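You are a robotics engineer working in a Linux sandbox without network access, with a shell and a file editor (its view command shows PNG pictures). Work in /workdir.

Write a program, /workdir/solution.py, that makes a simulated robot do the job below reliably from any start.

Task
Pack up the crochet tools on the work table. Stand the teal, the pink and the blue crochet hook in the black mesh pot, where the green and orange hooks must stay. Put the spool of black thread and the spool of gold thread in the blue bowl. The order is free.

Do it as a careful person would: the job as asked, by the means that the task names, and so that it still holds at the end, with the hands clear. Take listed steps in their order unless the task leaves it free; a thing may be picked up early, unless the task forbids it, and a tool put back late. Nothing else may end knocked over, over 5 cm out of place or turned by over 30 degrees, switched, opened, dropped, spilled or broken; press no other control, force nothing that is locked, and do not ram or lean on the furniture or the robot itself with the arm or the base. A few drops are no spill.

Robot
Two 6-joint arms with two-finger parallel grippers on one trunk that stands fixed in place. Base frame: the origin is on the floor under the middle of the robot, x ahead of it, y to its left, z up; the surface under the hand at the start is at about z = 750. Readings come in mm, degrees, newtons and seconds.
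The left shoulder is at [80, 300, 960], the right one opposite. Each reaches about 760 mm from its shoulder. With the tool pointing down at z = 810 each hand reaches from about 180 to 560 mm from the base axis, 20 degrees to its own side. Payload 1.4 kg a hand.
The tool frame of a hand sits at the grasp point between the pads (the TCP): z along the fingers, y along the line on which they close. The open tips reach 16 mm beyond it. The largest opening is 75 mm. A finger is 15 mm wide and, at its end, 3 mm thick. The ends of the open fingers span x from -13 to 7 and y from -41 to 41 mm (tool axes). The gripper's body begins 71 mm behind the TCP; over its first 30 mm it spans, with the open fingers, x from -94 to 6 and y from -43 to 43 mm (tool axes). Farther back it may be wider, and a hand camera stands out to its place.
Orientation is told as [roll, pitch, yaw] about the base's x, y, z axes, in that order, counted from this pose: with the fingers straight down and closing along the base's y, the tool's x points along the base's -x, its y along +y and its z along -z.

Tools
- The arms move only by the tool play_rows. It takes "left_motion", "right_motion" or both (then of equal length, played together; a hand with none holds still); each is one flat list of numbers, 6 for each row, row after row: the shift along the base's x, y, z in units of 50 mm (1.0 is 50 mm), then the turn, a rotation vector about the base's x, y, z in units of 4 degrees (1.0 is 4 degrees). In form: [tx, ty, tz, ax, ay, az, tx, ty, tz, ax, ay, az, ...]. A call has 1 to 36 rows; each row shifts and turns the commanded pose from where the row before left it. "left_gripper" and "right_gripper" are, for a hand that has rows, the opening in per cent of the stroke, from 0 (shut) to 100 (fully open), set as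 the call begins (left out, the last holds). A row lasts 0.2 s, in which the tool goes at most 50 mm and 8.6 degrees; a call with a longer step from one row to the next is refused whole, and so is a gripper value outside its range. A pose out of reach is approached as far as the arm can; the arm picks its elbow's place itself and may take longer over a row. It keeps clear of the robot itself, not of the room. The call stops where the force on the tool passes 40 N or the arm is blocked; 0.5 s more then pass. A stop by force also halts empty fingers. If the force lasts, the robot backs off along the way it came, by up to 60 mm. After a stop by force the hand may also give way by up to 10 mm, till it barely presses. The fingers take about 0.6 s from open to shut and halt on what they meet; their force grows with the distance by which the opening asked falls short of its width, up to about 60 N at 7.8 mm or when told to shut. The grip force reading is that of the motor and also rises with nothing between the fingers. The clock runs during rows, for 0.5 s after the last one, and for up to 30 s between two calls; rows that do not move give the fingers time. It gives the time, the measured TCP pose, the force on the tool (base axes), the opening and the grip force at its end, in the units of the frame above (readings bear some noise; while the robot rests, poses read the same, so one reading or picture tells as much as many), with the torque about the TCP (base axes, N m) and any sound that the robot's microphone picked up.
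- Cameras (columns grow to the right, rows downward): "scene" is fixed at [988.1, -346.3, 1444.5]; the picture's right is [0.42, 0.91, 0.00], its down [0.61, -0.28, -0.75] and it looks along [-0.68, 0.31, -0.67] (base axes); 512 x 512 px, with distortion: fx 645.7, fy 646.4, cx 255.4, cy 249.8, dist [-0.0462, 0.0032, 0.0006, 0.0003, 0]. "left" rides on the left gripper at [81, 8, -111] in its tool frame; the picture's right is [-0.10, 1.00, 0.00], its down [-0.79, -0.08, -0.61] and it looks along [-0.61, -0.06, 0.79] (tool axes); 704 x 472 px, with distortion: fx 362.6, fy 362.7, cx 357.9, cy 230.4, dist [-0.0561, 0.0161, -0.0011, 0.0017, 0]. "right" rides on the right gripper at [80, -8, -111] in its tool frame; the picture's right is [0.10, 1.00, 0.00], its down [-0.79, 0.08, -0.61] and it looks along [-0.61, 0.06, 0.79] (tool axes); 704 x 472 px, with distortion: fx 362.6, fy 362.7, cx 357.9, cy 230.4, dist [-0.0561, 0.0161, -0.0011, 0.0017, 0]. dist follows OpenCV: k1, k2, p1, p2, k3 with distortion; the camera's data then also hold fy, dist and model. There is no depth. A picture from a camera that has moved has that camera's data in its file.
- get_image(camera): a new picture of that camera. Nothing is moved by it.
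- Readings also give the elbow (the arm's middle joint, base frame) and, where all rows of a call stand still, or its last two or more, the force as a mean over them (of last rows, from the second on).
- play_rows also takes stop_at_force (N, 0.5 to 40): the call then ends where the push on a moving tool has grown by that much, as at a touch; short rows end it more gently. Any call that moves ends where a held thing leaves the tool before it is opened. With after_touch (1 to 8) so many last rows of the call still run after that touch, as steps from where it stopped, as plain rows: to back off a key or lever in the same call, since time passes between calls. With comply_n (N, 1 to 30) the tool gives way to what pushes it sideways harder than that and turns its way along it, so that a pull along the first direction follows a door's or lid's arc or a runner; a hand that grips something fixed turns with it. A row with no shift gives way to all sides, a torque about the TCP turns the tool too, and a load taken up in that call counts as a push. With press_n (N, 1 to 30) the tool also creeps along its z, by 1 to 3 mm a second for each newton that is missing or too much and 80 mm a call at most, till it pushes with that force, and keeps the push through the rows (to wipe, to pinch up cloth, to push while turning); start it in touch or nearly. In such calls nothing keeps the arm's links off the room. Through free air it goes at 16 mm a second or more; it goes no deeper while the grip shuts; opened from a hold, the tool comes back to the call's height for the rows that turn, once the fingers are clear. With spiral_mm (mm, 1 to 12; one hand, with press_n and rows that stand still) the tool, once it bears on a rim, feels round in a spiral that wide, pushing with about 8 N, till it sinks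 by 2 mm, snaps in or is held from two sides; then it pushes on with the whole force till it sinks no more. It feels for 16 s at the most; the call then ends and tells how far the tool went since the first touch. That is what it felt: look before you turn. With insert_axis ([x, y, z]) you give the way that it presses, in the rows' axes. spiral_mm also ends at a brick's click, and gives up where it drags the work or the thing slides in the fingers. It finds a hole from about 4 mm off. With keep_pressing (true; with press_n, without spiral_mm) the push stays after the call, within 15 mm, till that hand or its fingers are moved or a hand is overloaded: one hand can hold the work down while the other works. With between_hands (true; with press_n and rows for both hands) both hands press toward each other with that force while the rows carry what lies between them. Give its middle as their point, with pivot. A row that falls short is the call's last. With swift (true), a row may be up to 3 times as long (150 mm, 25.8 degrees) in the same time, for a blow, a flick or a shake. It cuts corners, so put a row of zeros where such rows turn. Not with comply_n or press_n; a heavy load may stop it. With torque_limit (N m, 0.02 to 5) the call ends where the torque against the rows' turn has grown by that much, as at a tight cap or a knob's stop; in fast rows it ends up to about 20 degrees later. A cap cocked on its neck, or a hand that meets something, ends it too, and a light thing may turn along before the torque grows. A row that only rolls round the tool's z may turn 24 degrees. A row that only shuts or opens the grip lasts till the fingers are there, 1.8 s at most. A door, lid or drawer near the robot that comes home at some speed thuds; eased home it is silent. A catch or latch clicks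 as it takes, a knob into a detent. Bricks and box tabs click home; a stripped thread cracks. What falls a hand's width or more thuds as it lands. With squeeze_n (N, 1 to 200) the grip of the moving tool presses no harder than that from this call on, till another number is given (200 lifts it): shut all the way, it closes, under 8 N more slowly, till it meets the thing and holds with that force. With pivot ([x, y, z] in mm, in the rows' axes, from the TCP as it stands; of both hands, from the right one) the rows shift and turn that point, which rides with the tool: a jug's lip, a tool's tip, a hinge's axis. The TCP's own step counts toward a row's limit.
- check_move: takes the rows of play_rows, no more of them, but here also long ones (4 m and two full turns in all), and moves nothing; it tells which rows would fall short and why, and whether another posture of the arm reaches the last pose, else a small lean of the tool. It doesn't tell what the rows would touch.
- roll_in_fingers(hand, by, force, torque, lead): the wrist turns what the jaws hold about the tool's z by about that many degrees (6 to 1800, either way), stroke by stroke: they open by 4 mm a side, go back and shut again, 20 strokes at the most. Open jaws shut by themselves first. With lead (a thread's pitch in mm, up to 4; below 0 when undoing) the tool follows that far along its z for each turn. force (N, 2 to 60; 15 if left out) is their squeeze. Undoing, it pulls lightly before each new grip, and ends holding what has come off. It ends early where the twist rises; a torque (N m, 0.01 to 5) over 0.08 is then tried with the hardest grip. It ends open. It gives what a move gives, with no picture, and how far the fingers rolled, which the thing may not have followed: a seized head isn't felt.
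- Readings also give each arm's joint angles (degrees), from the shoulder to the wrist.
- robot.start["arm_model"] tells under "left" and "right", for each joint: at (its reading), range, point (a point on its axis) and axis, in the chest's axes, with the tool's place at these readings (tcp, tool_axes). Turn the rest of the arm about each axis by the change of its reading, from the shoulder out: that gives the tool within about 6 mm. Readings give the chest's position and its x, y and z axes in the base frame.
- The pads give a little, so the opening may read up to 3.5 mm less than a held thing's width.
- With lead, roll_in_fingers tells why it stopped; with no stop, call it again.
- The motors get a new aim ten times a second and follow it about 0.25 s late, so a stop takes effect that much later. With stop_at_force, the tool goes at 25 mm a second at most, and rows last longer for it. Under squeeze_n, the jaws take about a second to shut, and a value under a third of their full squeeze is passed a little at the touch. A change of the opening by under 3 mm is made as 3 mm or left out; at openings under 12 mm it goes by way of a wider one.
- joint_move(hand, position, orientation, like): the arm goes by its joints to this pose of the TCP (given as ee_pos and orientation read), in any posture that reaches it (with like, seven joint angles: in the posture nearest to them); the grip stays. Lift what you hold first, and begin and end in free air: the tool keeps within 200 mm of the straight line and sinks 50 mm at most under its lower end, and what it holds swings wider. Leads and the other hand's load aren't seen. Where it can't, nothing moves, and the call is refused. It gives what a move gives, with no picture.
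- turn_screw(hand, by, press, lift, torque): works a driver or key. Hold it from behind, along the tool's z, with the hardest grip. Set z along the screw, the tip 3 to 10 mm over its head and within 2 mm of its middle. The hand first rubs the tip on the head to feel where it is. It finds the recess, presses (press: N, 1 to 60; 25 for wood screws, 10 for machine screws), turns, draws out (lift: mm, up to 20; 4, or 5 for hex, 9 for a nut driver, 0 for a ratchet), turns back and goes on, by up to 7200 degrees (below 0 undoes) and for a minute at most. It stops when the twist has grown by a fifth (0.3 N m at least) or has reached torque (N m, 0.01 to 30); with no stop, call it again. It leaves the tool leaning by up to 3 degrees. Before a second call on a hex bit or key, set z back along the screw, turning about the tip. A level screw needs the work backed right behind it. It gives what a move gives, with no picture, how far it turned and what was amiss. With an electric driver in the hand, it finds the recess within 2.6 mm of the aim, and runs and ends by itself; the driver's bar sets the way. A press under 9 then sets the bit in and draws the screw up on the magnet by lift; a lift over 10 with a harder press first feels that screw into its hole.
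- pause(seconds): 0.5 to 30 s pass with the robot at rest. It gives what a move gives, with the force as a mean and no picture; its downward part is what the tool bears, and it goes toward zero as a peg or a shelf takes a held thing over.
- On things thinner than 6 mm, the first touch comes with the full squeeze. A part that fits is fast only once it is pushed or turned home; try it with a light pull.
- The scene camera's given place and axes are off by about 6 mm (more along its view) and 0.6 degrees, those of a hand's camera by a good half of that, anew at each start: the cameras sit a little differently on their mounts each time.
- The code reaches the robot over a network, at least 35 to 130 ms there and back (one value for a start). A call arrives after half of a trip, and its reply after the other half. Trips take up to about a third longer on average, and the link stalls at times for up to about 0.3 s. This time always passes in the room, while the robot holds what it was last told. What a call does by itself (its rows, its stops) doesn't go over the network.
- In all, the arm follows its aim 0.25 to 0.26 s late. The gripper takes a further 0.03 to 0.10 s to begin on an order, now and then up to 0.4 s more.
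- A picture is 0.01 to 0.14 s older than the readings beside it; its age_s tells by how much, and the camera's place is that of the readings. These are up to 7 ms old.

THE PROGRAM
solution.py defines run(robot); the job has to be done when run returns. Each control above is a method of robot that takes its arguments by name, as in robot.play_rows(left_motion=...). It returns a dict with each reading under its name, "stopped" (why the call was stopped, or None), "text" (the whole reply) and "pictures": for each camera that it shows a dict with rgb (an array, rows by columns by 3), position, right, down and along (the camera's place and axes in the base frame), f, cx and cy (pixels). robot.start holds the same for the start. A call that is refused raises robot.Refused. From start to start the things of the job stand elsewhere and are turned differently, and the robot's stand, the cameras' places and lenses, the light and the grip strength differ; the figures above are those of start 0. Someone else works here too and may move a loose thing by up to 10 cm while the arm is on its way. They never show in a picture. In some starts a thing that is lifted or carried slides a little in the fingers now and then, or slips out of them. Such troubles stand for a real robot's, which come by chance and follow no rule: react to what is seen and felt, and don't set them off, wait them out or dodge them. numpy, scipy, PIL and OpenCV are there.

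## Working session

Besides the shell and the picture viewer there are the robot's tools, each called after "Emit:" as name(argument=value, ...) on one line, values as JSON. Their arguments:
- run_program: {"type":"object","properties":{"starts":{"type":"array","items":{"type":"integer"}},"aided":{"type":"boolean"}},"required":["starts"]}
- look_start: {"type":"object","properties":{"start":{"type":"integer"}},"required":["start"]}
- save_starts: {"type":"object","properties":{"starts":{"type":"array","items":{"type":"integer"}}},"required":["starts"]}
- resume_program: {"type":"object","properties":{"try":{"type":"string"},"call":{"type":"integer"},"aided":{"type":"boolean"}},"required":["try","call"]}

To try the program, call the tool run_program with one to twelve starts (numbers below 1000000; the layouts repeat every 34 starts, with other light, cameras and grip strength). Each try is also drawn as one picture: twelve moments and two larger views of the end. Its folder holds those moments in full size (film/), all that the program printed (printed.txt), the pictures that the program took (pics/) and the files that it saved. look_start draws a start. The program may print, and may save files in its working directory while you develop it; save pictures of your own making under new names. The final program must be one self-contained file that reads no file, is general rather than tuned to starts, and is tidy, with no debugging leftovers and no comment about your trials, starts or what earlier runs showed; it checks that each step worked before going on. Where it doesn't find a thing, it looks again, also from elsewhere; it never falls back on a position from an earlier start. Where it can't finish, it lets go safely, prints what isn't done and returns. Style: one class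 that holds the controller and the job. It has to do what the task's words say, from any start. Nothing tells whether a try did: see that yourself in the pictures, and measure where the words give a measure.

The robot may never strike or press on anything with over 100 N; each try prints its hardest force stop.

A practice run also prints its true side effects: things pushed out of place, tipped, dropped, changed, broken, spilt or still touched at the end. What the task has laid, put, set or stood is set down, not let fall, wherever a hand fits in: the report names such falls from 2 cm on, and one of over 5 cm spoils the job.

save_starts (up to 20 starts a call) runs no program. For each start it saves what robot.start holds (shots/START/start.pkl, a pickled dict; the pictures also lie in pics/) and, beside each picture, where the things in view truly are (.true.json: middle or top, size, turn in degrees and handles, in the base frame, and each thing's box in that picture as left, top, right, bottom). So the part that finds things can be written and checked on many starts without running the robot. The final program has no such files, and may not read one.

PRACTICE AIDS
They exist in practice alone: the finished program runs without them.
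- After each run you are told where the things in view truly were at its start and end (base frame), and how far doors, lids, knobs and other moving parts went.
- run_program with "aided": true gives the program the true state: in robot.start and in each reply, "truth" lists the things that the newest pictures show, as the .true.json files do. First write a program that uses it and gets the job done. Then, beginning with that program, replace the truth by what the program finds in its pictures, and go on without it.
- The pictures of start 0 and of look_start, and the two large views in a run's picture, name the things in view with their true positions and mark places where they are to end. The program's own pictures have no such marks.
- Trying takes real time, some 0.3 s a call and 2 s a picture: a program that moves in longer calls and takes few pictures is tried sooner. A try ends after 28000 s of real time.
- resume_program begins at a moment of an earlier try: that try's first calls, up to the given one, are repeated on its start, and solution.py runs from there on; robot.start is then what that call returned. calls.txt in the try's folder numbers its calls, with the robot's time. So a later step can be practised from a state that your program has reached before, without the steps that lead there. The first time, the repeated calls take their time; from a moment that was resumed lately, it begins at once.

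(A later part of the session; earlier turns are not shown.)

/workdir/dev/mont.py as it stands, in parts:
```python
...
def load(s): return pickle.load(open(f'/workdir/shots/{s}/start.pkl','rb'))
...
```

View /workdir/dev/m0.png

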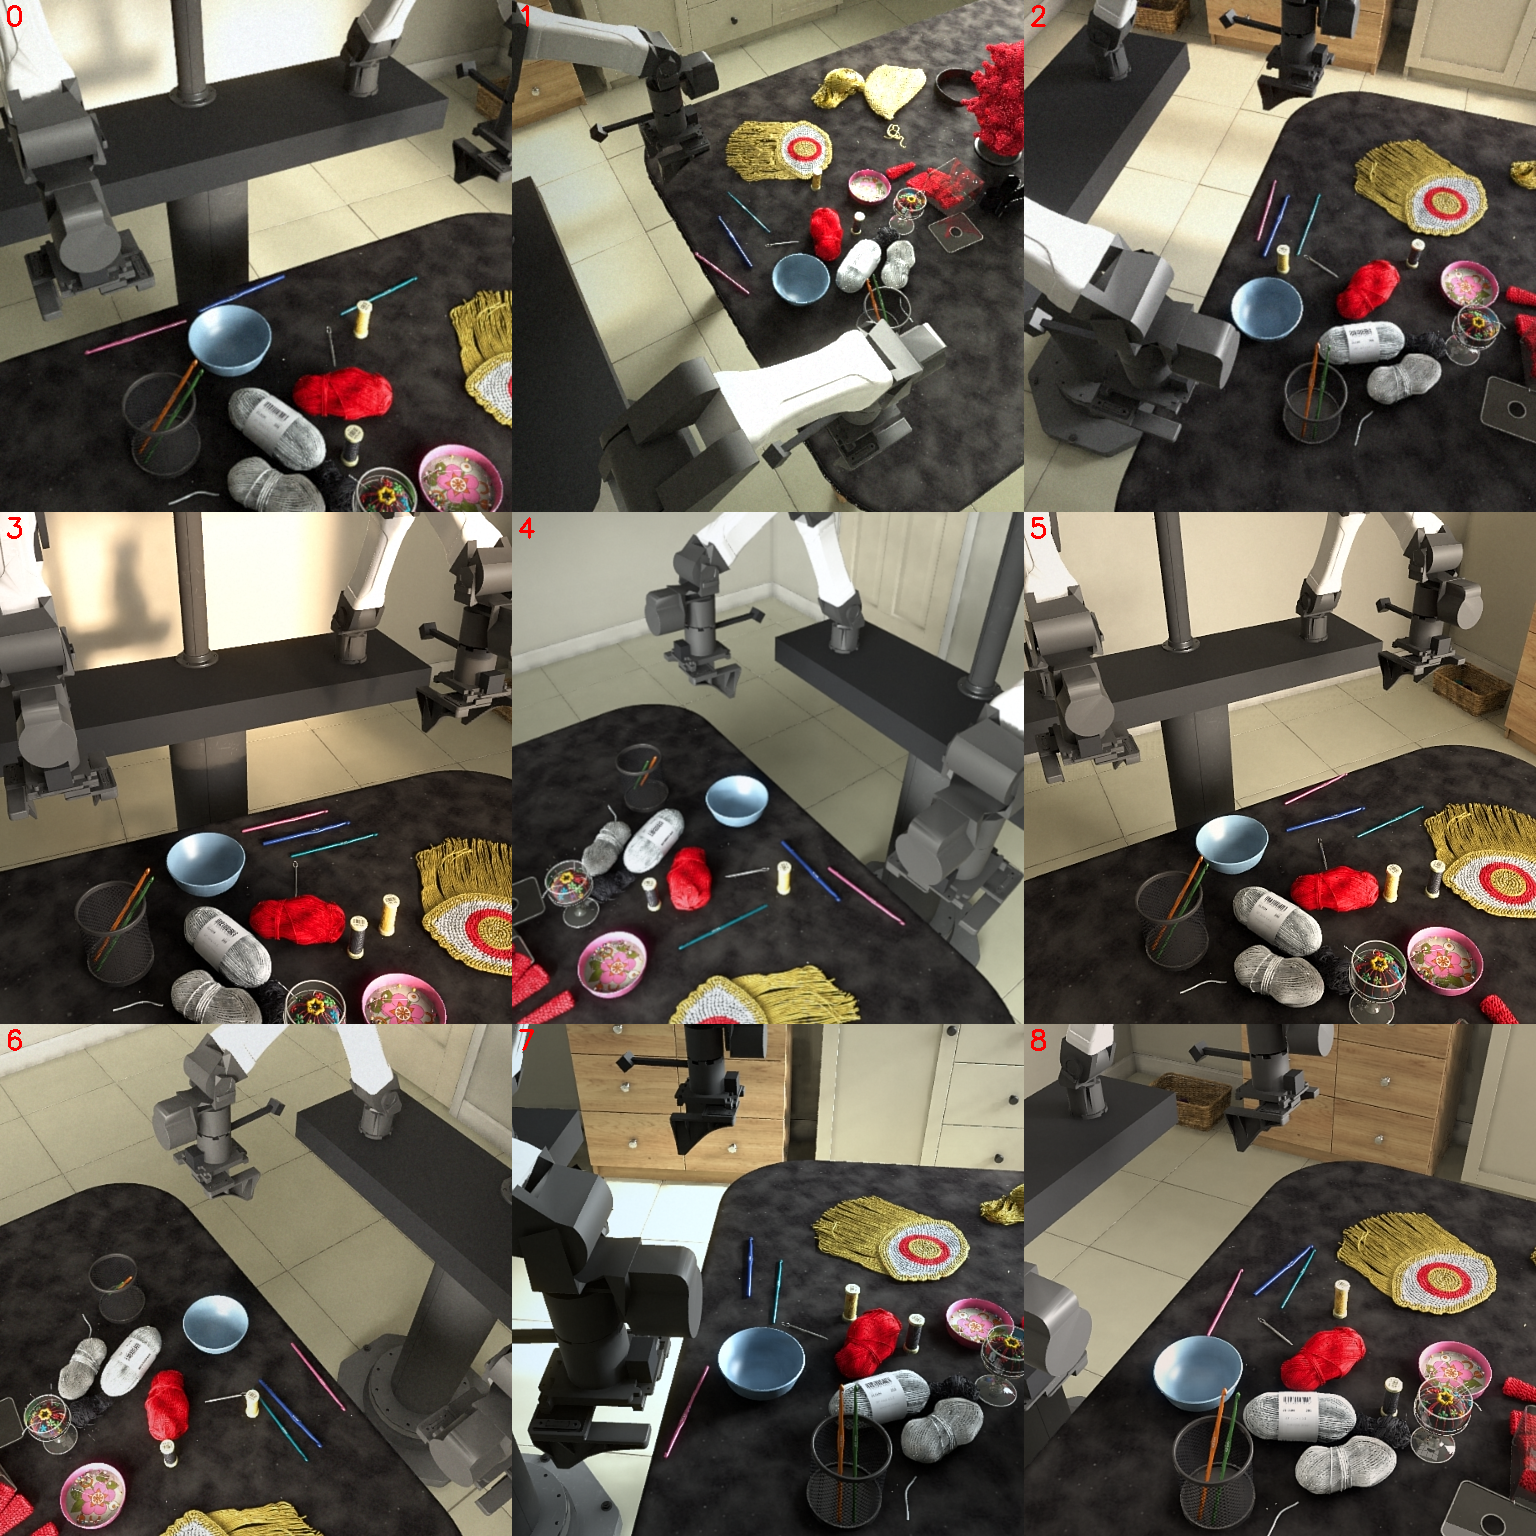

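```bash
cd /workdir && cat > dev/lay.py <<'E'
import json,pickle,numpy as np
def things(s):
    T={}
    for c in ['scene','right','left']:
        for t in json.load(open(f'/workdir/shots/{s}/pics/000_{c}.true.json'))['things']:
            k=(t['name'],tuple(t['centre']))
            T.setdefault(k,t)
    return list(T.values())
if __name__=='__main__':
  for s in range(40):
    st=pickle.load(open(f'/workdir/shots/{s}/start.pkl','rb'))
    T=things(s)
    print('==',s,'cam',st['pictures']['scene']['position'],round(st['pictures']['scene']['f']),'L',st['left_ee_pos'],'R',st['right_ee_pos'],st['chest position'])
    for n in ['crochet hook','thread spool','hook pot','sorting bowl']:
        print('   ',n,[(tuple(int(v) for v in t['centre']),int(t['size'][1]),int(t['yaw']),t['tilt']) for t in T if t['name']==n])
E
python3 dev/lay.py
```

```text
== 0 cam [ 988.1 -346.3 1444.5] 646 L [397.7, 302.7, 885.0] R [396.8, -299.3, 884.4] [0.0, -0.1, 960.1]
    crochet hook [((460, 104, 752), 6, 97, 0), ((386, -252, 752), 7, -90, 0), ((371, -84, 753), 9, -85, 0), ((561, -260, 817), 7, 95, 55), ((577, -259, 817), 6, 96, 55)]
    thread spool [((674, -76, 778), 20, 114, 0), ((510, 39, 778), 20, 123, 0)]
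    hook pot [((570, -270, 799), 80, 0, 0)]
    sorting bowl [((473, -145, 773), 107, 93, 0)]
== 1 cam [ 251.2 -399.2 1614.7] 500 L [397.4, 299.6, 885.3] R [397.9, -300.2, 884.4] [-0.0, 0.0, 959.9]
    crochet hook [((543, 199, 752), 6, 101, 0), ((421, 90, 752), 7, 110, 0), ((480, 145, 753), 9, 90, 0), ((611, -160, 817), 7, 95, 55), ((627, -159, 817), 6, 96, 55)]
    thread spool [((718, 38, 778), 20, -165, 0), ((710, 184, 778), 20, 101, 0)]
    hook pot [((620, -170, 799), 80, 0, 0)]
    sorting bowl [((539, -21, 773), 107, 173, 0)]
== 2 cam [ 649.7 -506.4 1538.1] 563 L [397.4, 301.1, 884.8] R [399.3, -297.1, 884.3] [0.0, -0.2, 959.9]
    crochet hook [((520, 124, 752), 6, 90, 0), ((437, 133, 752), 7, 95, 0), ((465, 103, 753), 9, 90, 0), ((611, -210, 817), 7, 95, 55), ((627, -209, 817), 6, 96, 55)]
    thread spool [((713, 93, 778), 20, 52, 0), ((504, 15, 778), 20, -6, 0)]
    hook pot [((620, -220, 799), 80, 0, 0)]
    sorting bowl [((510, -90, 773), 107, 0, 0)]
== 3 cam [1081.3 -271.7 1368.2] 598 L [394.8, 300.2, 888.0] R [397.1, -300.7, 884.3] [0.0, -0.0, 960.0]
    crochet hook [((470, 74, 752), 6, 90, 0), ((390, 25, 752), 7, 90, 0), ((430, 45, 753), 9, 90, 0), ((561, -260, 817), 7, 95, 55), ((577, -259, 817), 6, 96, 55)]
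    thread spool [((660, 10, 778), 20, 61, 0), ((642, 65, 778), 20, 82, 0)]
    hook pot [((570, -270, 799), 80, 0, 0)]
    sorting bowl [((475, -131, 773), 107, -79, 0)]
== 4 cam [ 851.6  497.3 1446.6] 526 L [399.2, 300.9, 885.0] R [396.1, -297.5, 883.8] [-0.2, 0.0, 960.1]
    crochet hook [((649, 102, 752), 6, -6, 0), ((441, 184, 752), 7, 98, 0), ((480, 95, 753), 9, 90, 0), ((611, -210, 817), 7, 95, 55), ((627, -209, 817), 6, 96, 55)]
    thread spool [((717, 6, 778), 20, 147, 0), ((536, 99, 778), 20, -109, 0)]
    hook pot [((620, -220, 799), 80, 0, 0)]
    sorting bowl [((504, -81, 773), 107, -77, 0)]
== 5 cam [1147.6 -364.9 1355.8] 546 L [393.5, 301.3, 888.2] R [399.6, -302.6, 884.5] [0.1, -0.0, 959.9]
    crochet hook [((604, 132, 752), 6, 94, 0), ((466, 69, 752), 7, 99, 0), ((548, 38, 753), 9, 85, 0), ((661, -260, 817), 7, 95, 55), ((677, -259, 817), 6, 96, 55)]
    thread spool [((759, 87, 778), 20, -57, 0), ((736, 28, 778), 20, 4, 0)]
    hook pot [((670, -270, 799), 80, 0, 0)]
    sorting bowl [((560, -140, 773), 107, 0, 0)]
== 6 cam [ 822.   367.  1628.2] 599 L [398.4, 302.4, 885.7] R [397.7, -303.3, 884.5] [-0.1, -0.0, 959.9]
    crochet hook [((570, 74, 752), 6, 90, 0), ((468, 41, 752), 7, 88, 0), ((545, 68, 753), 9, 95, 0), ((661, -260, 817), 7, 95, 55), ((677, -259, 817), 6, 96, 55)]
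    thread spool [((740, 30, 778), 20, -18, 0), ((593, 33, 778), 20, 114, 0)]
    hook pot [((670, -270, 799), 80, 0, 0)]
    sorting bowl [((564, -119, 773), 107, -4, 0)]
== 7 cam [ 620.2 -687.9 1398.6] 657 L [397.3, 300.3, 885.6] R [397.3, -299.7, 884.7] [-0.1, 0.1, 960.0]
    crochet hook [((570, 74, 752), 6, 90, 0), ((477, -165, 752), 7, -100, 0), ((522, 128, 753), 9, 95, 0), ((661, -260, 817), 7, 95, 55), ((677, -259, 817), 6, 96, 55)]
    thread spool [((762, -30, 778), 20, 138, 0), ((678, 24, 778), 20, 88, 0)]
    hook pot [((670, -270, 799), 80, 0, 0)]
    sorting bowl [((563, -109, 773), 107, -1, 0)]
== 8 cam [ 848.9 -538.3 1413.2] 660 L [398.4, 299.2, 893.7] R [397.1, -297.8, 883.2] [0.0, 0.2, 959.9]
    crochet hook [((548, 158, 752), 6, 94, 0), ((473, 63, 752), 7, 99, 0), ((521, 164, 753), 9, 78, 0), ((611, -210, 817), 7, 95, 55), ((627, -209, 817), 6, 96, 55)]
    thread spool [((753, -25, 778), 20, -86, 0), ((633, 113, 778), 20, -14, 0)]
    hook pot [((620, -220, 799), 80, 0, 0)]
    sorting bowl [((525, -97, 773), 107, -97, 0)]
== 9 cam [ 841.6  385.7 1543.6] 507 L [399.6, 301.9, 886.8] R [398.3, -296.9, 884.5] [0.1, 0.1, 959.9]
    crochet hook [((510, 104, 752), 6, 85, 0), ((424, -145, 752), 7, -95, 0), ((455, 130, 753), 9, 96, 0), ((611, -210, 817), 7, 95, 55), ((627, -209, 817), 6, 96, 55)]
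    thread spool [((654, 85, 778), 20, -114, 0), ((698, 138, 778), 20, -70, 0)]
    hook pot [((620, -220, 799), 80, 0, 0)]
    sorting bowl [((512, -50, 773), 107, 91, 0)]
== 10 cam [ 918.1 -708.6 1705.8] 660 L [395.8, 301.0, 887.8] R [396.5, -299.6, 884.5] [-0.1, 0.1, 960.1]
    crochet hook [((520, 174, 752), 6, 90, 0), ((408, 97, 752), 7, 95, 0), ((471, 132, 753), 9, 96, 0), ((611, -160, 817), 7, 95, 55), ((627, -159, 817), 6, 96, 55)]
    thread spool [((614, 135, 778), 20, 90, 0), ((665, 140, 778), 20, 82, 0)]
    hook pot [((620, -170, 799), 80, 0, 0)]
    sorting bowl [((537, -23, 773), 107, -86, 0)]
== 11 cam [ 945.6 -571.3 1827.7] 660 L [398.5, 300.7, 885.0] R [394.0, -297.7, 884.2] [0.1, 0.0, 959.8]
    crochet hook [((509, 154, 752), 6, 78, 0), ((432, 87, 752), 7, 103, 0), ((432, -103, 753), 9, -86, 0), ((611, -210, 817), 7, 95, 55), ((627, -209, 817), 6, 96, 55)]
    thread spool [((643, 97, 778), 20, 124, 0), ((560, 121, 778), 20, 16, 0)]
    hook pot [((620, -220, 799), 80, 0, 0)]
    sorting bowl [((532, -65, 773), 107, 166, 0)]
== 12 cam [1017.3 -447.5 1388.9] 557 L [397.2, 299.7, 885.8] R [398.8, -297.3, 884.7] [-0.1, -0.0, 960.0]
    crochet hook [((570, 124, 752), 6, 90, 0), ((468, 14, 752), 7, -80, 0), ((530, 95, 753), 9, 90, 0), ((661, -210, 817), 7, 95, 55), ((677, -209, 817), 6, 96, 55)]
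    thread spool [((780, -28, 778), 20, 113, 0), ((734, 91, 778), 20, -108, 0)]
    hook pot [((670, -220, 799), 80, 0, 0)]
    sorting bowl [((587, -63, 773), 107, -90, 0)]
== 13 cam [ 791.8  428.2 1542.7] 534 L [397.7, 299.3, 884.9] R [394.9, -297.1, 884.3] [0.0, 0.1, 959.9]
    crochet hook [((520, 124, 752), 6, 90, 0), ((407, -83, 752), 7, -96, 0), ((470, 139, 753), 9, 93, 0), ((611, -210, 817), 7, 95, 55), ((627, -209, 817), 6, 96, 55)]
    thread spool [((659, 81, 778), 20, 138, 0), ((528, 0, 778), 20, 80, 0)]
    hook pot [((620, -220, 799), 80, 0, 0)]
    sorting bowl [((510, -90, 773), 107, 0, 0)]
== 14 cam [1004.3 -354.7 1425. ] 550 L [398.3, 301.3, 884.6] R [396.7, -297.7, 884.0] [-0.1, 0.0, 959.9]
    crochet hook [((520, 124, 752), 6, 90, 0), ((425, 80, 752), 7, 91, 0), ((490, 135, 753), 9, 103, 0), ((611, -210, 817), 7, 95, 55), ((627, -209, 817), 6, 96, 55)]
    thread spool [((711, 67, 778), 20, -141, 0), ((540, 77, 778), 20, -90, 0)]
    hook pot [((620, -220, 799), 80, 0, 0)]
    sorting bowl [((531, -68, 773), 107, -78, 0)]
== 15 cam [ 888.4  528.3 1425.8] 583 L [397.0, 302.9, 885.6] R [398.2, -302.7, 884.6] [-0.0, 0.1, 959.9]
    crochet hook [((545, 95, 752), 6, 96, 0), ((458, 40, 752), 7, 91, 0), ((480, 45, 753), 9, 90, 0), ((611, -260, 817), 7, 95, 55), ((627, -259, 817), 6, 96, 55)]
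    thread spool [((716, -76, 778), 20, -4, 0), ((695, 51, 778), 20, -164, 0)]
    hook pot [((620, -270, 799), 80, 0, 0)]
    sorting bowl [((525, -119, 773), 107, -162, 0)]
== 16 cam [1037.4   40.9 1493.7] 532 L [397.7, 301.2, 884.4] R [398.6, -303.0, 884.2] [-0.0, 0.1, 959.9]
    crochet hook [((470, 74, 752), 6, 90, 0), ((378, 19, 752), 7, 88, 0), ((461, 64, 753), 9, 89, 0), ((561, -260, 817), 7, 95, 55), ((577, -259, 817), 6, 96, 55)]
    thread spool [((602, 38, 778), 20, -169, 0), ((483, 177, 778), 20, 3, 0)]
    hook pot [((570, -270, 799), 80, 0, 0)]
    sorting bowl [((468, -151, 773), 107, -80, 0)]
== 17 cam [ 997.4  198.9 1556.3] 496 L [399.4, 299.8, 884.6] R [397.4, -301.4, 884.4] [-0.0, -0.4, 960.0]
    crochet hook [((528, 208, 752), 6, 93, 0), ((443, 98, 752), 7, 102, 0), ((480, 45, 753), 9, 90, 0), ((611, -260, 817), 7, 95, 55), ((627, -259, 817), 6, 96, 55)]
    thread spool [((713, -14, 778), 20, -99, 0), ((681, 50, 778), 20, -42, 0)]
    hook pot [((620, -270, 799), 80, 0, 0)]
    sorting bowl [((512, -148, 773), 107, 163, 0)]
== 18 cam [ 846.7 -452.4 1522.8] 591 L [397.3, 299.1, 884.5] R [397.7, -298.3, 884.1] [-0.0, -0.0, 960.0]
    crochet hook [((592, 145, 752), 6, 94, 0), ((490, 75, 752), 7, 90, 0), ((461, -82, 753), 9, -97, 0), ((661, -210, 817), 7, 95, 55), ((677, -209, 817), 6, 96, 55)]
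    thread spool [((704, 83, 778), 20, 141, 0), ((628, 127, 778), 20, -167, 0)]
    hook pot [((670, -220, 799), 80, 0, 0)]
    sorting bowl [((556, -135, 773), 107, -97, 0)]
== 19 cam [1006.7  -81.  1600.4] 612 L [396.3, 300.4, 884.9] R [397.7, -300.6, 884.3] [0.1, -0.0, 960.2]
    crochet hook [((520, 174, 752), 6, 90, 0), ((476, 45, 752), 7, -5, 0), ((482, 273, 753), 9, 100, 0), ((611, -160, 817), 7, 95, 55), ((627, -159, 817), 6, 96, 55)]
    thread spool [((717, 31, 778), 20, 128, 0), ((717, 101, 778), 20, -110, 0)]
    hook pot [((620, -170, 799), 80, 0, 0)]
    sorting bowl [((510, -40, 773), 107, 0, 0)]
== 20 cam [1203.9   83.5 1371.3] 580 L [397.0, 300.4, 889.4] R [396.9, -299.6, 884.6] [0.0, 0.1, 959.9]
    crochet hook [((570, 174, 752), 6, 90, 0), ((474, -8, 752), 7, -87, 0), ((542, 204, 753), 9, 100, 0), ((661, -160, 817), 7, 95, 55), ((677, -159, 817), 6, 96, 55)]
    thread spool [((724, 180, 778), 20, 124, 0), ((749, 131, 778), 20, -14, 0)]
    hook pot [((670, -170, 799), 80, 0, 0)]
    sorting bowl [((578, 9, 773), 107, 92, 0)]
== 21 cam [ 840.2  388.3 1539.5] 482 L [397.8, 299.7, 884.6] R [397.8, -297.9, 883.7] [0.0, -0.2, 960.0]
    crochet hook [((515, 127, 752), 6, 86, 0), ((441, 135, 752), 7, 87, 0), ((408, 190, 753), 9, 95, 0), ((611, -210, 817), 7, 95, 55), ((627, -209, 817), 6, 96, 55)]
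    thread spool [((716, 30, 778), 20, 66, 0), ((632, 118, 778), 20, 163, 0)]
    hook pot [((620, -220, 799), 80, 0, 0)]
    sorting bowl [((515, -89, 773), 107, 10, 0)]
== 22 cam [ 780.5  612.4 1418.1] 502 L [396.8, 300.6, 885.0] R [398.9, -299.7, 884.7] [0.1, 0.1, 959.9]
    crochet hook [((579, 120, 752), 6, -1, 0), ((440, 125, 752), 7, 90, 0), ((516, 228, 753), 9, 69, 0), ((611, -160, 817), 7, 95, 55), ((627, -159, 817), 6, 96, 55)]
    thread spool [((702, 131, 778), 20, -144, 0), ((707, 172, 778), 20, 116, 0)]
    hook pot [((620, -170, 799), 80, 0, 0)]
    sorting bowl [((520, -30, 773), 107, 103, 0)]
== 23 cam [ 686.9  479.9 1592. ] 506 L [397.3, 299.7, 884.5] R [397.7, -302.5, 884.5] [-0.1, 0.1, 960.0]
    crochet hook [((576, 195, 752), 6, 94, 0), ((491, 220, 752), 7, 96, 0), ((530, 145, 753), 9, 90, 0), ((661, -160, 817), 7, 95, 55), ((677, -159, 817), 6, 96, 55)]
    thread spool [((741, 133, 778), 20, -166, 0), ((635, 128, 778), 20, 171, 0)]
    hook pot [((670, -170, 799), 80, 0, 0)]
    sorting bowl [((572, -29, 773), 107, 87, 0)]
== 24 cam [ 801.3 -609.5 1390.4] 634 L [396.5, 297.3, 885.5] R [398.4, -302.8, 884.6] [0.0, -0.1, 959.9]
    crochet hook [((519, 248, 752), 6, 98, 0), ((433, 37, 752), 7, -91, 0), ((466, 184, 753), 9, 86, 0), ((611, -160, 817), 7, 95, 55), ((627, -159, 817), 6, 96, 55)]
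    thread spool [((656, 133, 778), 20, -107, 0), ((647, 185, 778), 20, -160, 0)]
    hook pot [((620, -170, 799), 80, 0, 0)]
    sorting bowl [((525, -20, 773), 107, 124, 0)]
== 25 cam [ 781.1 -512.9 1473.8] 530 L [395.6, 300.4, 887.1] R [397.7, -297.6, 884.2] [-0.0, 0.0, 960.1]
    crochet hook [((520, 124, 752), 6, 90, 0), ((440, 75, 752), 7, 90, 0), ((405, 72, 753), 9, 89, 0), ((611, -210, 817), 7, 95, 55), ((627, -209, 817), 6, 96, 55)]
    thread spool [((740, -27, 778), 20, -137, 0), ((684, 130, 778), 20, 98, 0)]
    hook pot [((620, -220, 799), 80, 0, 0)]
    sorting bowl [((527, -62, 773), 107, 7, 0)]
== 26 cam [ 803.8  330.3 1628.8] 524 L [398.8, 298.1, 885.7] R [397.4, -302.7, 884.6] [-0.1, 0.1, 959.9]
    crochet hook [((520, 74, 752), 6, 90, 0), ((448, 118, 752), 7, 91, 0), ((478, 144, 753), 9, 96, 0), ((611, -260, 817), 7, 95, 55), ((627, -259, 817), 6, 96, 55)]
    thread spool [((720, 53, 778), 20, -91, 0), ((584, 70, 778), 20, -71, 0)]
    hook pot [((620, -270, 799), 80, 0, 0)]
    sorting bowl [((536, -96, 773), 107, 88, 0)]
== 27 cam [ 639.1  530.3 1540.9] 537 L [397.9, 299.5, 885.4] R [397.7, -297.2, 884.3] [-0.0, 0.2, 959.8]
    crochet hook [((570, 124, 752), 6, 90, 0), ((459, -159, 752), 7, -92, 0), ((497, 72, 753), 9, 122, 0), ((661, -210, 817), 7, 95, 55), ((677, -209, 817), 6, 96, 55)]
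    thread spool [((623, 12, 778), 20, -87, 0), ((746, 92, 778), 20, -101, 0)]
    hook pot [((670, -220, 799), 80, 0, 0)]
    sorting bowl [((565, -85, 773), 107, 176, 0)]
== 28 cam [ 732.8 -561.7 1429.3] 570 L [397.3, 302.6, 886.2] R [398.4, -300.9, 884.8] [0.1, 0.0, 960.0]
    crochet hook [((520, 174, 752), 6, 90, 0), ((439, 162, 752), 7, 94, 0), ((491, 143, 753), 9, 103, 0), ((611, -160, 817), 7, 95, 55), ((627, -159, 817), 6, 96, 55)]
    thread spool [((689, 158, 778), 20, -54, 0), ((515, 274, 778), 20, 4, 0)]
    hook pot [((620, -170, 799), 80, 0, 0)]
    sorting bowl [((512, -21, 773), 107, 175, 0)]
== 29 cam [ 969.5 -439.9 1434.1] 612 L [397.8, 297.5, 885.1] R [397.0, -299.8, 884.5] [-0.1, -0.3, 960.0]
    crochet hook [((520, 74, 752), 6, 90, 0), ((468, -84, 752), 7, -173, 0), ((409, -217, 753), 9, -98, 0), ((611, -260, 817), 7, 95, 55), ((627, -259, 817), 6, 96, 55)]
    thread spool [((719, -31, 778), 20, 69, 0), ((537, 160, 778), 20, -70, 0)]
    hook pot [((620, -270, 799), 80, 0, 0)]
    sorting bowl [((505, -189, 773), 107, 85, 0)]
== 30 cam [ 838.  -356.5 1589.4] 522 L [398.3, 298.7, 884.9] R [397.5, -299.6, 884.6] [-0.1, -0.0, 959.8]
    crochet hook [((570, 124, 752), 6, 90, 0), ((469, 178, 752), 7, 93, 0), ((517, 115, 753), 9, 84, 0), ((661, -210, 817), 7, 95, 55), ((677, -209, 817), 6, 96, 55)]
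    thread spool [((740, 86, 778), 20, -180, 0), ((644, 73, 778), 20, 142, 0)]
    hook pot [((670, -220, 799), 80, 0, 0)]
    sorting bowl [((566, -55, 773), 107, -177, 0)]
== 31 cam [1063.   -58.2 1551.3] 616 L [397.7, 298.7, 885.5] R [397.7, -300.3, 884.4] [0.2, 0.0, 959.7]
    crochet hook [((570, 174, 752), 6, 90, 0), ((466, 164, 752), 7, 88, 0), ((548, 57, 753), 9, -10, 0), ((661, -160, 817), 7, 95, 55), ((677, -159, 817), 6, 96, 55)]
    thread spool [((773, 25, 778), 20, -84, 0), ((769, 127, 778), 20, 114, 0)]
    hook pot [((670, -170, 799), 80, 0, 0)]
    sorting bowl [((560, -40, 773), 107, 0, 0)]
== 32 cam [ 700.6 -494.2 1530.1] 552 L [398.2, 299.5, 885.1] R [397.3, -300.9, 884.6] [-0.0, 0.1, 959.9]
    crochet hook [((520, 124, 752), 6, 90, 0), ((412, -92, 752), 7, -98, 0), ((480, 95, 753), 9, 90, 0), ((611, -210, 817), 7, 95, 55), ((627, -209, 817), 6, 96, 55)]
    thread spool [((706, 86, 778), 20, -90, 0), ((593, 138, 778), 20, 94, 0)]
    hook pot [((620, -220, 799), 80, 0, 0)]
    sorting bowl [((525, -69, 773), 107, -43, 0)]
== 33 cam [ 946.3  535.6 1356.4] 570 L [397.8, 301.6, 885.2] R [394.1, -297.1, 884.3] [0.0, -0.0, 959.9]
    crochet hook [((570, 124, 752), 6, 90, 0), ((480, 102, 752), 7, 99, 0), ((554, 139, 753), 9, 86, 0), ((661, -210, 817), 7, 95, 55), ((677, -209, 817), 6, 96, 55)]
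    thread spool [((709, 103, 778), 20, 75, 0), ((625, 73, 778), 20, 24, 0)]
    hook pot [((670, -220, 799), 80, 0, 0)]
    sorting bowl [((572, -51, 773), 107, -86, 0)]
== 34 cam [ 825.9  239.8 1628.9] 525 L [397.5, 302.7, 885.3] R [396.8, -302.7, 884.7] [-0.0, -0.1, 959.9]
    crochet hook [((460, 104, 752), 6, 97, 0), ((386, -252, 752), 7, -90, 0), ((371, -84, 753), 9, -85, 0), ((561, -260, 817), 7, 95, 55), ((577, -259, 817), 6, 96, 55)]
    thread spool [((674, -76, 778), 20, 114, 0), ((510, 39, 778), 20, 123, 0)]
    hook pot [((570, -270, 799), 80, 0, 0)]
    sorting bowl [((473, -145, 773), 107, 93, 0)]
== 35 cam [ 884.4  539.1 1895.5] 660 L [397.3, 299.4, 884.8] R [397.7, -303.2, 884.4] [0.1, 0.0, 960.0]
    crochet hook [((543, 199, 752), 6, 101, 0), ((421, 90, 752), 7, 110, 0), ((480, 145, 753), 9, 90, 0), ((611, -160, 817), 7, 95, 55), ((627, -159, 817), 6, 96, 55)]
    thread spool [((718, 38, 778), 20, -165, 0), ((710, 184, 778), 20, 101, 0)]
    hook pot [((620, -170, 799), 80, 0, 0)]
    sorting bowl [((539, -21, 773), 107, 173, 0)]
== 36 cam [1081.3    9.9 1461.7] 561 L [397.3, 303.0, 885.0] R [399.5, -299.6, 884.5] [0.0, -0.2, 959.9]
    crochet hook [((520, 124, 752), 6, 90, 0), ((437, 133, 752), 7, 95, 0), ((465, 103, 753), 9, 90, 0), ((611, -210, 817), 7, 95, 55), ((627, -209, 817), 6, 96, 55)]
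    thread spool [((713, 93, 778), 20, 52, 0), ((504, 15, 778), 20, -6, 0)]
    hook pot [((620, -220, 799), 80, 0, 0)]
    sorting bowl [((510, -90, 773), 107, 0, 0)]
== 37 cam [ 917.1 -233.5 1572.8] 604 L [393.1, 300.3, 886.8] R [397.1, -300.5, 884.4] [-0.0, -0.0, 960.0]
    crochet hook [((470, 74, 752), 6, 90, 0), ((390, 25, 752), 7, 90, 0), ((430, 45, 753), 9, 90, 0), ((561, -260, 817), 7, 95, 55), ((577, -259, 817), 6, 96, 55)]
    thread spool [((660, 10, 778), 20, 61, 0), ((642, 65, 778), 20, 82, 0)]
    hook pot [((570, -270, 799), 80, 0, 0)]
    sorting bowl [((475, -131, 773), 107, -79, 0)]
== 38 cam [ 937.7  481.1 1384.7] 526 L [398.5, 302.0, 885.0] R [393.9, -299.4, 884.0] [-0.0, -0.0, 960.2]
    crochet hook [((649, 102, 752), 6, -6, 0), ((441, 184, 752), 7, 98, 0), ((480, 95, 753), 9, 90, 0), ((611, -210, 817), 7, 95, 55), ((627, -209, 817), 6, 96, 55)]
    thread spool [((717, 6, 778), 20, 147, 0), ((536, 99, 778), 20, -109, 0)]
    hook pot [((620, -220, 799), 80, 0, 0)]
    sorting bowl [((504, -81, 773), 107, -77, 0)]
== 39 cam [ 881.5 -581.5 1417.4] 535 L [394.1, 301.2, 889.0] R [399.4, -302.4, 885.1] [0.0, 0.1, 959.9]
    crochet hook [((604, 132, 752), 6, 94, 0), ((466, 69, 752), 7, 99, 0), ((548, 38, 753), 9, 85, 0), ((661, -260, 817), 7, 95, 55), ((677, -259, 817), 6, 96, 55)]
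    thread spool [((759, 87, 778), 20, -57, 0), ((736, 28, 778), 20, 4, 0)]
    hook pot [((670, -270, 799), 80, 0, 0)]
    sorting bowl [((560, -140, 773), 107, 0, 0)]
```

```bash
cd /workdir && cat > dev/maps.py <<'E'
import sys; sys.path.insert(0,'/workdir/dev')
from lay import *
import cv2
names=set()
ims=[]
for s in range(34):
    T=things(s)
    im=np.zeros((300,400,3),np.uint8)+40
    def P(p): return (int((350-p[1])*0.55),int((880-p[0])*0.55))
    for t in T:
        names.add(t['name'])
        c=t['centre']
        if 'corners' in t:
            cv2.polylines(im,[np.array([P(p) for p in t.get('own_corners',t['corners'])])],True,(150,150,150),1)
        elif t['name']=='crochet hook':
            a=np.radians(t['yaw']);d=np.array([np.cos(a),np.sin(a),0])*75*np.cos(np.radians(t['tilt']))
            col={6:(200,200,0),7:(180,100,255),9:(255,80,0)}[int(t['size'][1])] if t['tilt']==0 else (0,160,255)
            cv2.line(im,P(c+d),P(c-d),col,2); cv2.circle(im,P(c+d),3,col,1)
        elif t['name']=='wool needle':
            a=np.radians(t['yaw']);d=np.array([np.cos(a),np.sin(a),0])*36
            cv2.line(im,P(c+d),P(c-d),(255,255,255),1)
        else:
            cv2.circle(im,P(c),int(t['size'][0]/2*0.55),(0,255,255) if 'spool' in t['name'] else (255,200,150),1)
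    for sy in (300,-300):
        cv2.circle(im,P((60,sy)),int(720*.55),(0,0,150),1)
    cv2.putText(im,str(s),(5,20),0,0.6,(0,0,255),2)
    cv2.rectangle(im,(0,0),(399,299),(0,0,0),1)
    ims.append(im)
    sp=[t['centre'] for t in T if t['name']=='thread spool']
    print(s,[(int(np.hypot(c[0]-60,c[1]-300)),int(np.hypot(c[0]-60,c[1]+300))) for c in sp],'bowl',[(int(np.hypot(t['centre'][0]-60,t['centre'][1]-300)),int(np.hypot(t['centre'][0]-60,t['centre'][1]+300))) for t in T if t['name']=='sorting bowl'])
ims+= [ims[0]*0]*6
for k in range(2):
    cv2.imwrite(f'dev/maps{k}.png',np.vstack([np.hstack(ims[20*k+i:20*k+i+4]) for i in range(0,20,4)]))
print(names)
for t in things(1): print(t)
E
python3 dev/maps.py
```

```text
0 [(719, 653), (520, 563)] bowl [(607, 441)]
1 [(708, 739), (660, 810)] bowl [(576, 554)]
2 [(685, 762), (527, 544)] bowl [(595, 496)]
3 [(666, 675), (627, 686)] bowl [(598, 448)]
4 [(719, 724), (516, 621)] bowl [(585, 495)]
5 [(730, 798), (728, 751)] bowl [(666, 524)]
6 [(731, 755), (596, 628)] bowl [(655, 535)]
7 [(775, 752), (676, 697)] bowl [(648, 538)]
8 [(765, 745), (602, 706)] bowl [(611, 507)]
9 [(631, 707), (658, 773)] bowl [(571, 516)]
10 [(578, 704), (625, 748)] bowl [(576, 551)]
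11 [(617, 705), (531, 653)] bowl [(596, 527)]
12 [(791, 769), (705, 779)] bowl [(639, 577)]
13 [(637, 709), (555, 555)] bowl [(595, 496)]
14 [(691, 747), (529, 610)] bowl [(597, 525)]
15 [(756, 693), (682, 725)] bowl [(625, 498)]
16 [(602, 638), (440, 637)] bowl [(608, 434)]
17 [(724, 712), (669, 712)] bowl [(636, 476)]
18 [(679, 749), (593, 710)] bowl [(659, 522)]
19 [(709, 735), (686, 769)] bowl [(564, 519)]
20 [(674, 819), (709, 812)] bowl [(594, 603)]
21 [(709, 734), (600, 708)] bowl [(598, 501)]
22 [(663, 773), (659, 800)] bowl [(566, 533)]
23 [(701, 807), (600, 716)] bowl [(608, 579)]
24 [(618, 736), (598, 761)] bowl [(564, 542)]
25 [(754, 732), (646, 757)] bowl [(590, 524)]
26 [(704, 748), (572, 641)] bowl [(619, 517)]
27 [(632, 643), (716, 790)] bowl [(635, 548)]
28 [(644, 778), (455, 732)] bowl [(554, 531)]
29 [(737, 711), (497, 662)] bowl [(661, 458)]
30 [(712, 781), (626, 692)] bowl [(618, 562)]
31 [(764, 783), (729, 827)] bowl [(604, 563)]
32 [(680, 752), (557, 689)] bowl [(593, 519)]
33 [(678, 763), (608, 677)] bowl [(620, 569)]
{'crochet hook', 'part-used yarn skein', 'wool needle', 'banded yarn skein', 'sewing pin', 'thread spool', 'sorting bowl', 'yarn tangle', 'yarn skein', 'hook pot', 'fringed eye patch', 'yarn end'}
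{'name': 'crochet hook', 'centre': [543.0, 199.0, 752.0], 'size': [148.0, 6.0, 4.0], 'yaw': 101.0, 'tilt': 0, 'foot_top_z': [750.0, 754.0], 'box': [215, 192, 258, 233]}
{'name': 'hook pot', 'centre': [620.0, -170.0, 799.0], 'size': [80.0, 80.0, 98.0], 'yaw': 0.0, 'tilt': 0, 'foot_top_z': [750.0, 848.0], 'box': [344, 287, 399, 335]}
{'name': 'crochet hook', 'centre': [421.0, 90.0, 752.0], 'size': [150.0, 7.0, 4.0], 'yaw': 110.0, 'tilt': 0, 'foot_top_z': [750.0, 754.0], 'box': [183, 252, 237, 294]}
{'name': 'crochet hook', 'centre': [480.0, 145.0, 753.0], 'size': [150.0, 9.0, 6.0], 'yaw': 90.0, 'tilt': 0, 'foot_top_z': [750.0, 756.0], 'box': [206, 216, 240, 268]}
{'name': 'thread spool', 'centre': [718.0, 38.0, 778.0], 'size': [20.0, 20.0, 56.0], 'yaw': -165.0, 'tilt': 0, 'foot_top_z': [750.0, 806.0], 'box': [339, 212, 353, 236]}
{'name': 'sorting bowl', 'centre': [539.0, -21.0, 773.0], 'size': [110.0, 107.0, 46.0], 'yaw': 173.0, 'tilt': 0, 'foot_top_z': [750.0, 796.0], 'box': [260, 254, 318, 306]}
{'name': 'thread spool', 'centre': [710.0, 184.0, 778.0], 'size': [20.0, 20.0, 56.0], 'yaw': 101.0, 'tilt': 0, 'foot_top_z': [750.0, 806.0], 'box': [299, 168, 310, 191]}
{'name': 'crochet hook', 'centre': [611.0, -160.0, 817.0], 'size': [150.0, 7.0, 5.0], 'yaw': 95.0, 'tilt': 55, 'foot_top_z': [754.0, 880.0], 'box': [354, 278, 368, 322]}
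{'name': 'crochet hook', 'centre': [627.0, -159.0, 817.0], 'size': [150.0, 6.0, 4.0], 'yaw': 96.0, 'tilt': 55, 'foot_top_z': [754.0, 879.0], 'box': [360, 274, 377, 325]}
{'name': 'wool needle', 'centre': [565.0, 90.0, 751.0], 'size': [72.0, 5.0, 3.0], 'yaw': 158.0, 'tilt': 0, 'foot_top_z': [750.0, 753.0], 'box': [253, 241, 287, 246]}
{'name': 'fringed eye patch', 'centre': [696.0, 329.0, 752.0], 'corners': [[659.0, 454.0, 752.0], [564.0, 341.0, 752.0], [713.0, 207.0, 752.0], [826.0, 345.0, 752.0]], 'top_z': 752.0, 'own_corners': [[581.0, 276.0, 752.0], [778.0, 224.0, 752.0], [815.0, 366.0, 752.0], [623.0, 441.0, 752.0]], 'lies_open': 1.0, 'box': [213, 121, 320, 182]}
{'name': 'yarn end', 'centre': [692.0, -162.0, 751.0], 'corners': [[702.0, -135.0, 751.0], [689.0, -191.0, 751.0], [689.0, -191.0, 751.0], [702.0, -135.0, 751.0]], 'top_z': 751.0}
{'name': 'yarn skein', 'centre': [653.0, 59.0, 770.0], 'corners': [[656.0, 110.0, 776.0], [614.0, 11.0, 764.0], [642.0, -1.0, 764.0], [696.0, 86.0, 775.0]], 'top_z': 795.0, 'box': [298, 208, 331, 261]}
{'name': 'banded yarn skein', 'centre': [662.0, -45.0, 774.0], 'corners': [[706.0, -4.0, 772.0], [602.0, -59.0, 777.0], [619.0, -86.0, 775.0], [724.0, -27.0, 773.0]], 'top_z': 801.0, 'box': [324, 240, 369, 293]}
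{'name': 'part-used yarn skein', 'centre': [736.0, -78.0, 769.0], 'corners': [[756.0, -38.0, 767.0], [687.0, -95.0, 770.0], [717.0, -123.0, 774.0], [784.0, -56.0, 774.0]], 'top_z': 790.0, 'box': [369, 241, 403, 289]}
```

View /workdir/dev/maps0.png

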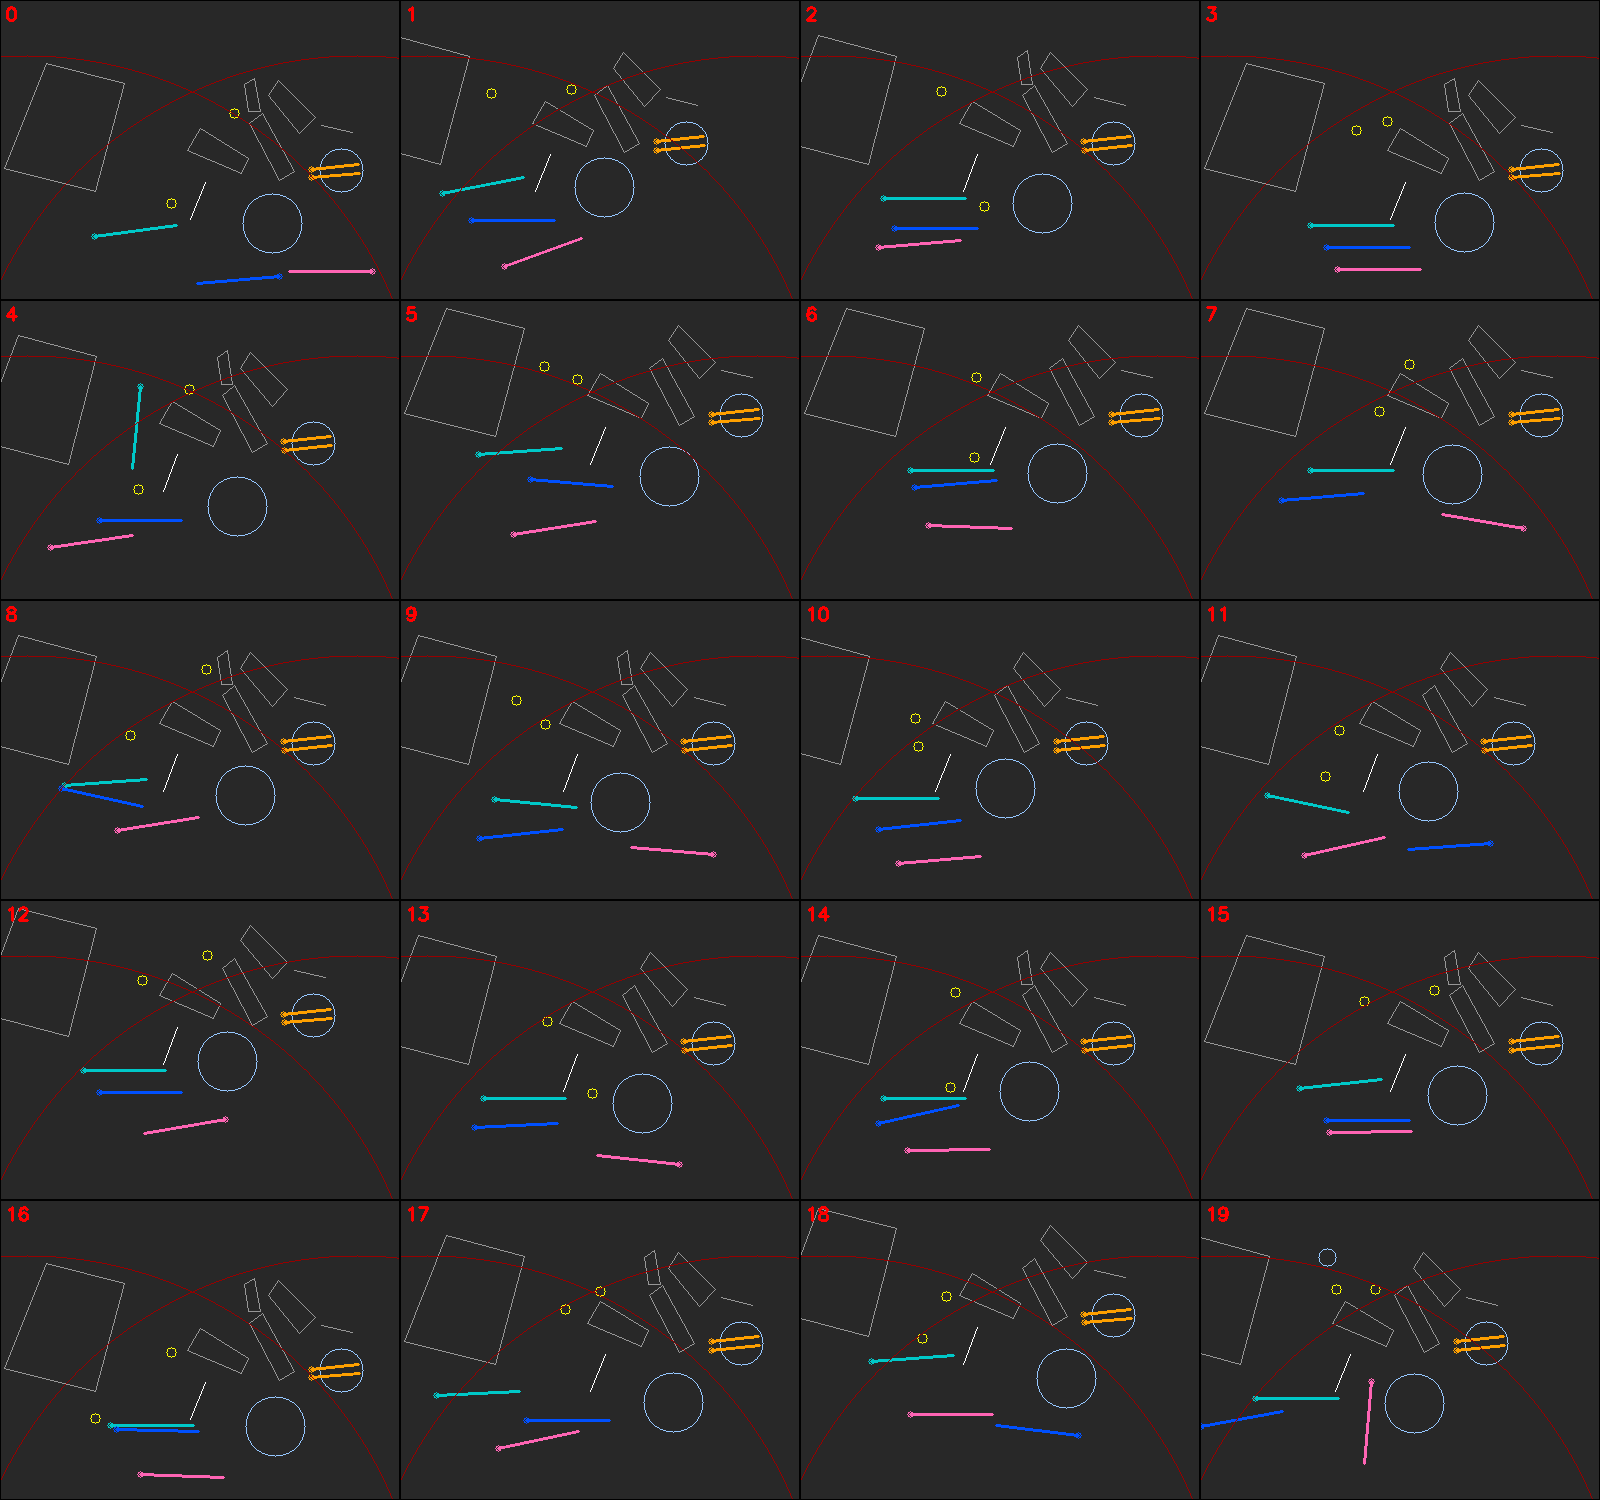

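```bash
cd /workdir && cat > solution.py <<'E'
import numpy as np, pickle
from scipy.spatial.transform import Rotation as Rot
R0=np.diag([-1.,1,-1])
def rot(o): return Rot.from_euler('xyz',o,degrees=True).as_matrix()@R0
def run(robot):
    log=[]
    print([a for a in dir(robot) if not a.startswith('_')])
    def show(tag,r):
        print('##',tag,{k:(v if k!='pictures' else list(v)) for k,v in r.items() if k not in('text','truth')}); print(r['text']); log.append((tag,r))
    show('check',robot.check_move(right_motion=[0,0,2,0,0,0, 8,0,0,0,0,0]))
    show('up',robot.play_rows(left_motion=[0,0,.8,0,0,0]*3,right_motion=[0,0,.8,0,0,0]*3))
    show('pause',robot.pause(seconds=1))
    show('img',robot.get_image(camera='scene'))
    show('img',robot.get_image(camera='left'))
    show('img',robot.get_image(camera='right'))
    try:
        show('jm',robot.joint_move(hand='right',position=[450,-60,980],orientation=[0,0,0]))
        show('jm',robot.joint_move(hand='left',position=[420,200,1000],orientation=[0,-50,-85]))
    except robot.Refused as e: print('refused',e)
    show('img',robot.get_image(camera='left'))
    show('img',robot.get_image(camera='scene'))
    show('close',robot.play_rows(right_motion=[0]*6*4,right_gripper=0))
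    show('img',robot.get_image(camera='left'))
    show('img',robot.get_image(camera='right'))
    pickle.dump(log,open('log.pkl','wb'))
E
```

```text
(no output)
```

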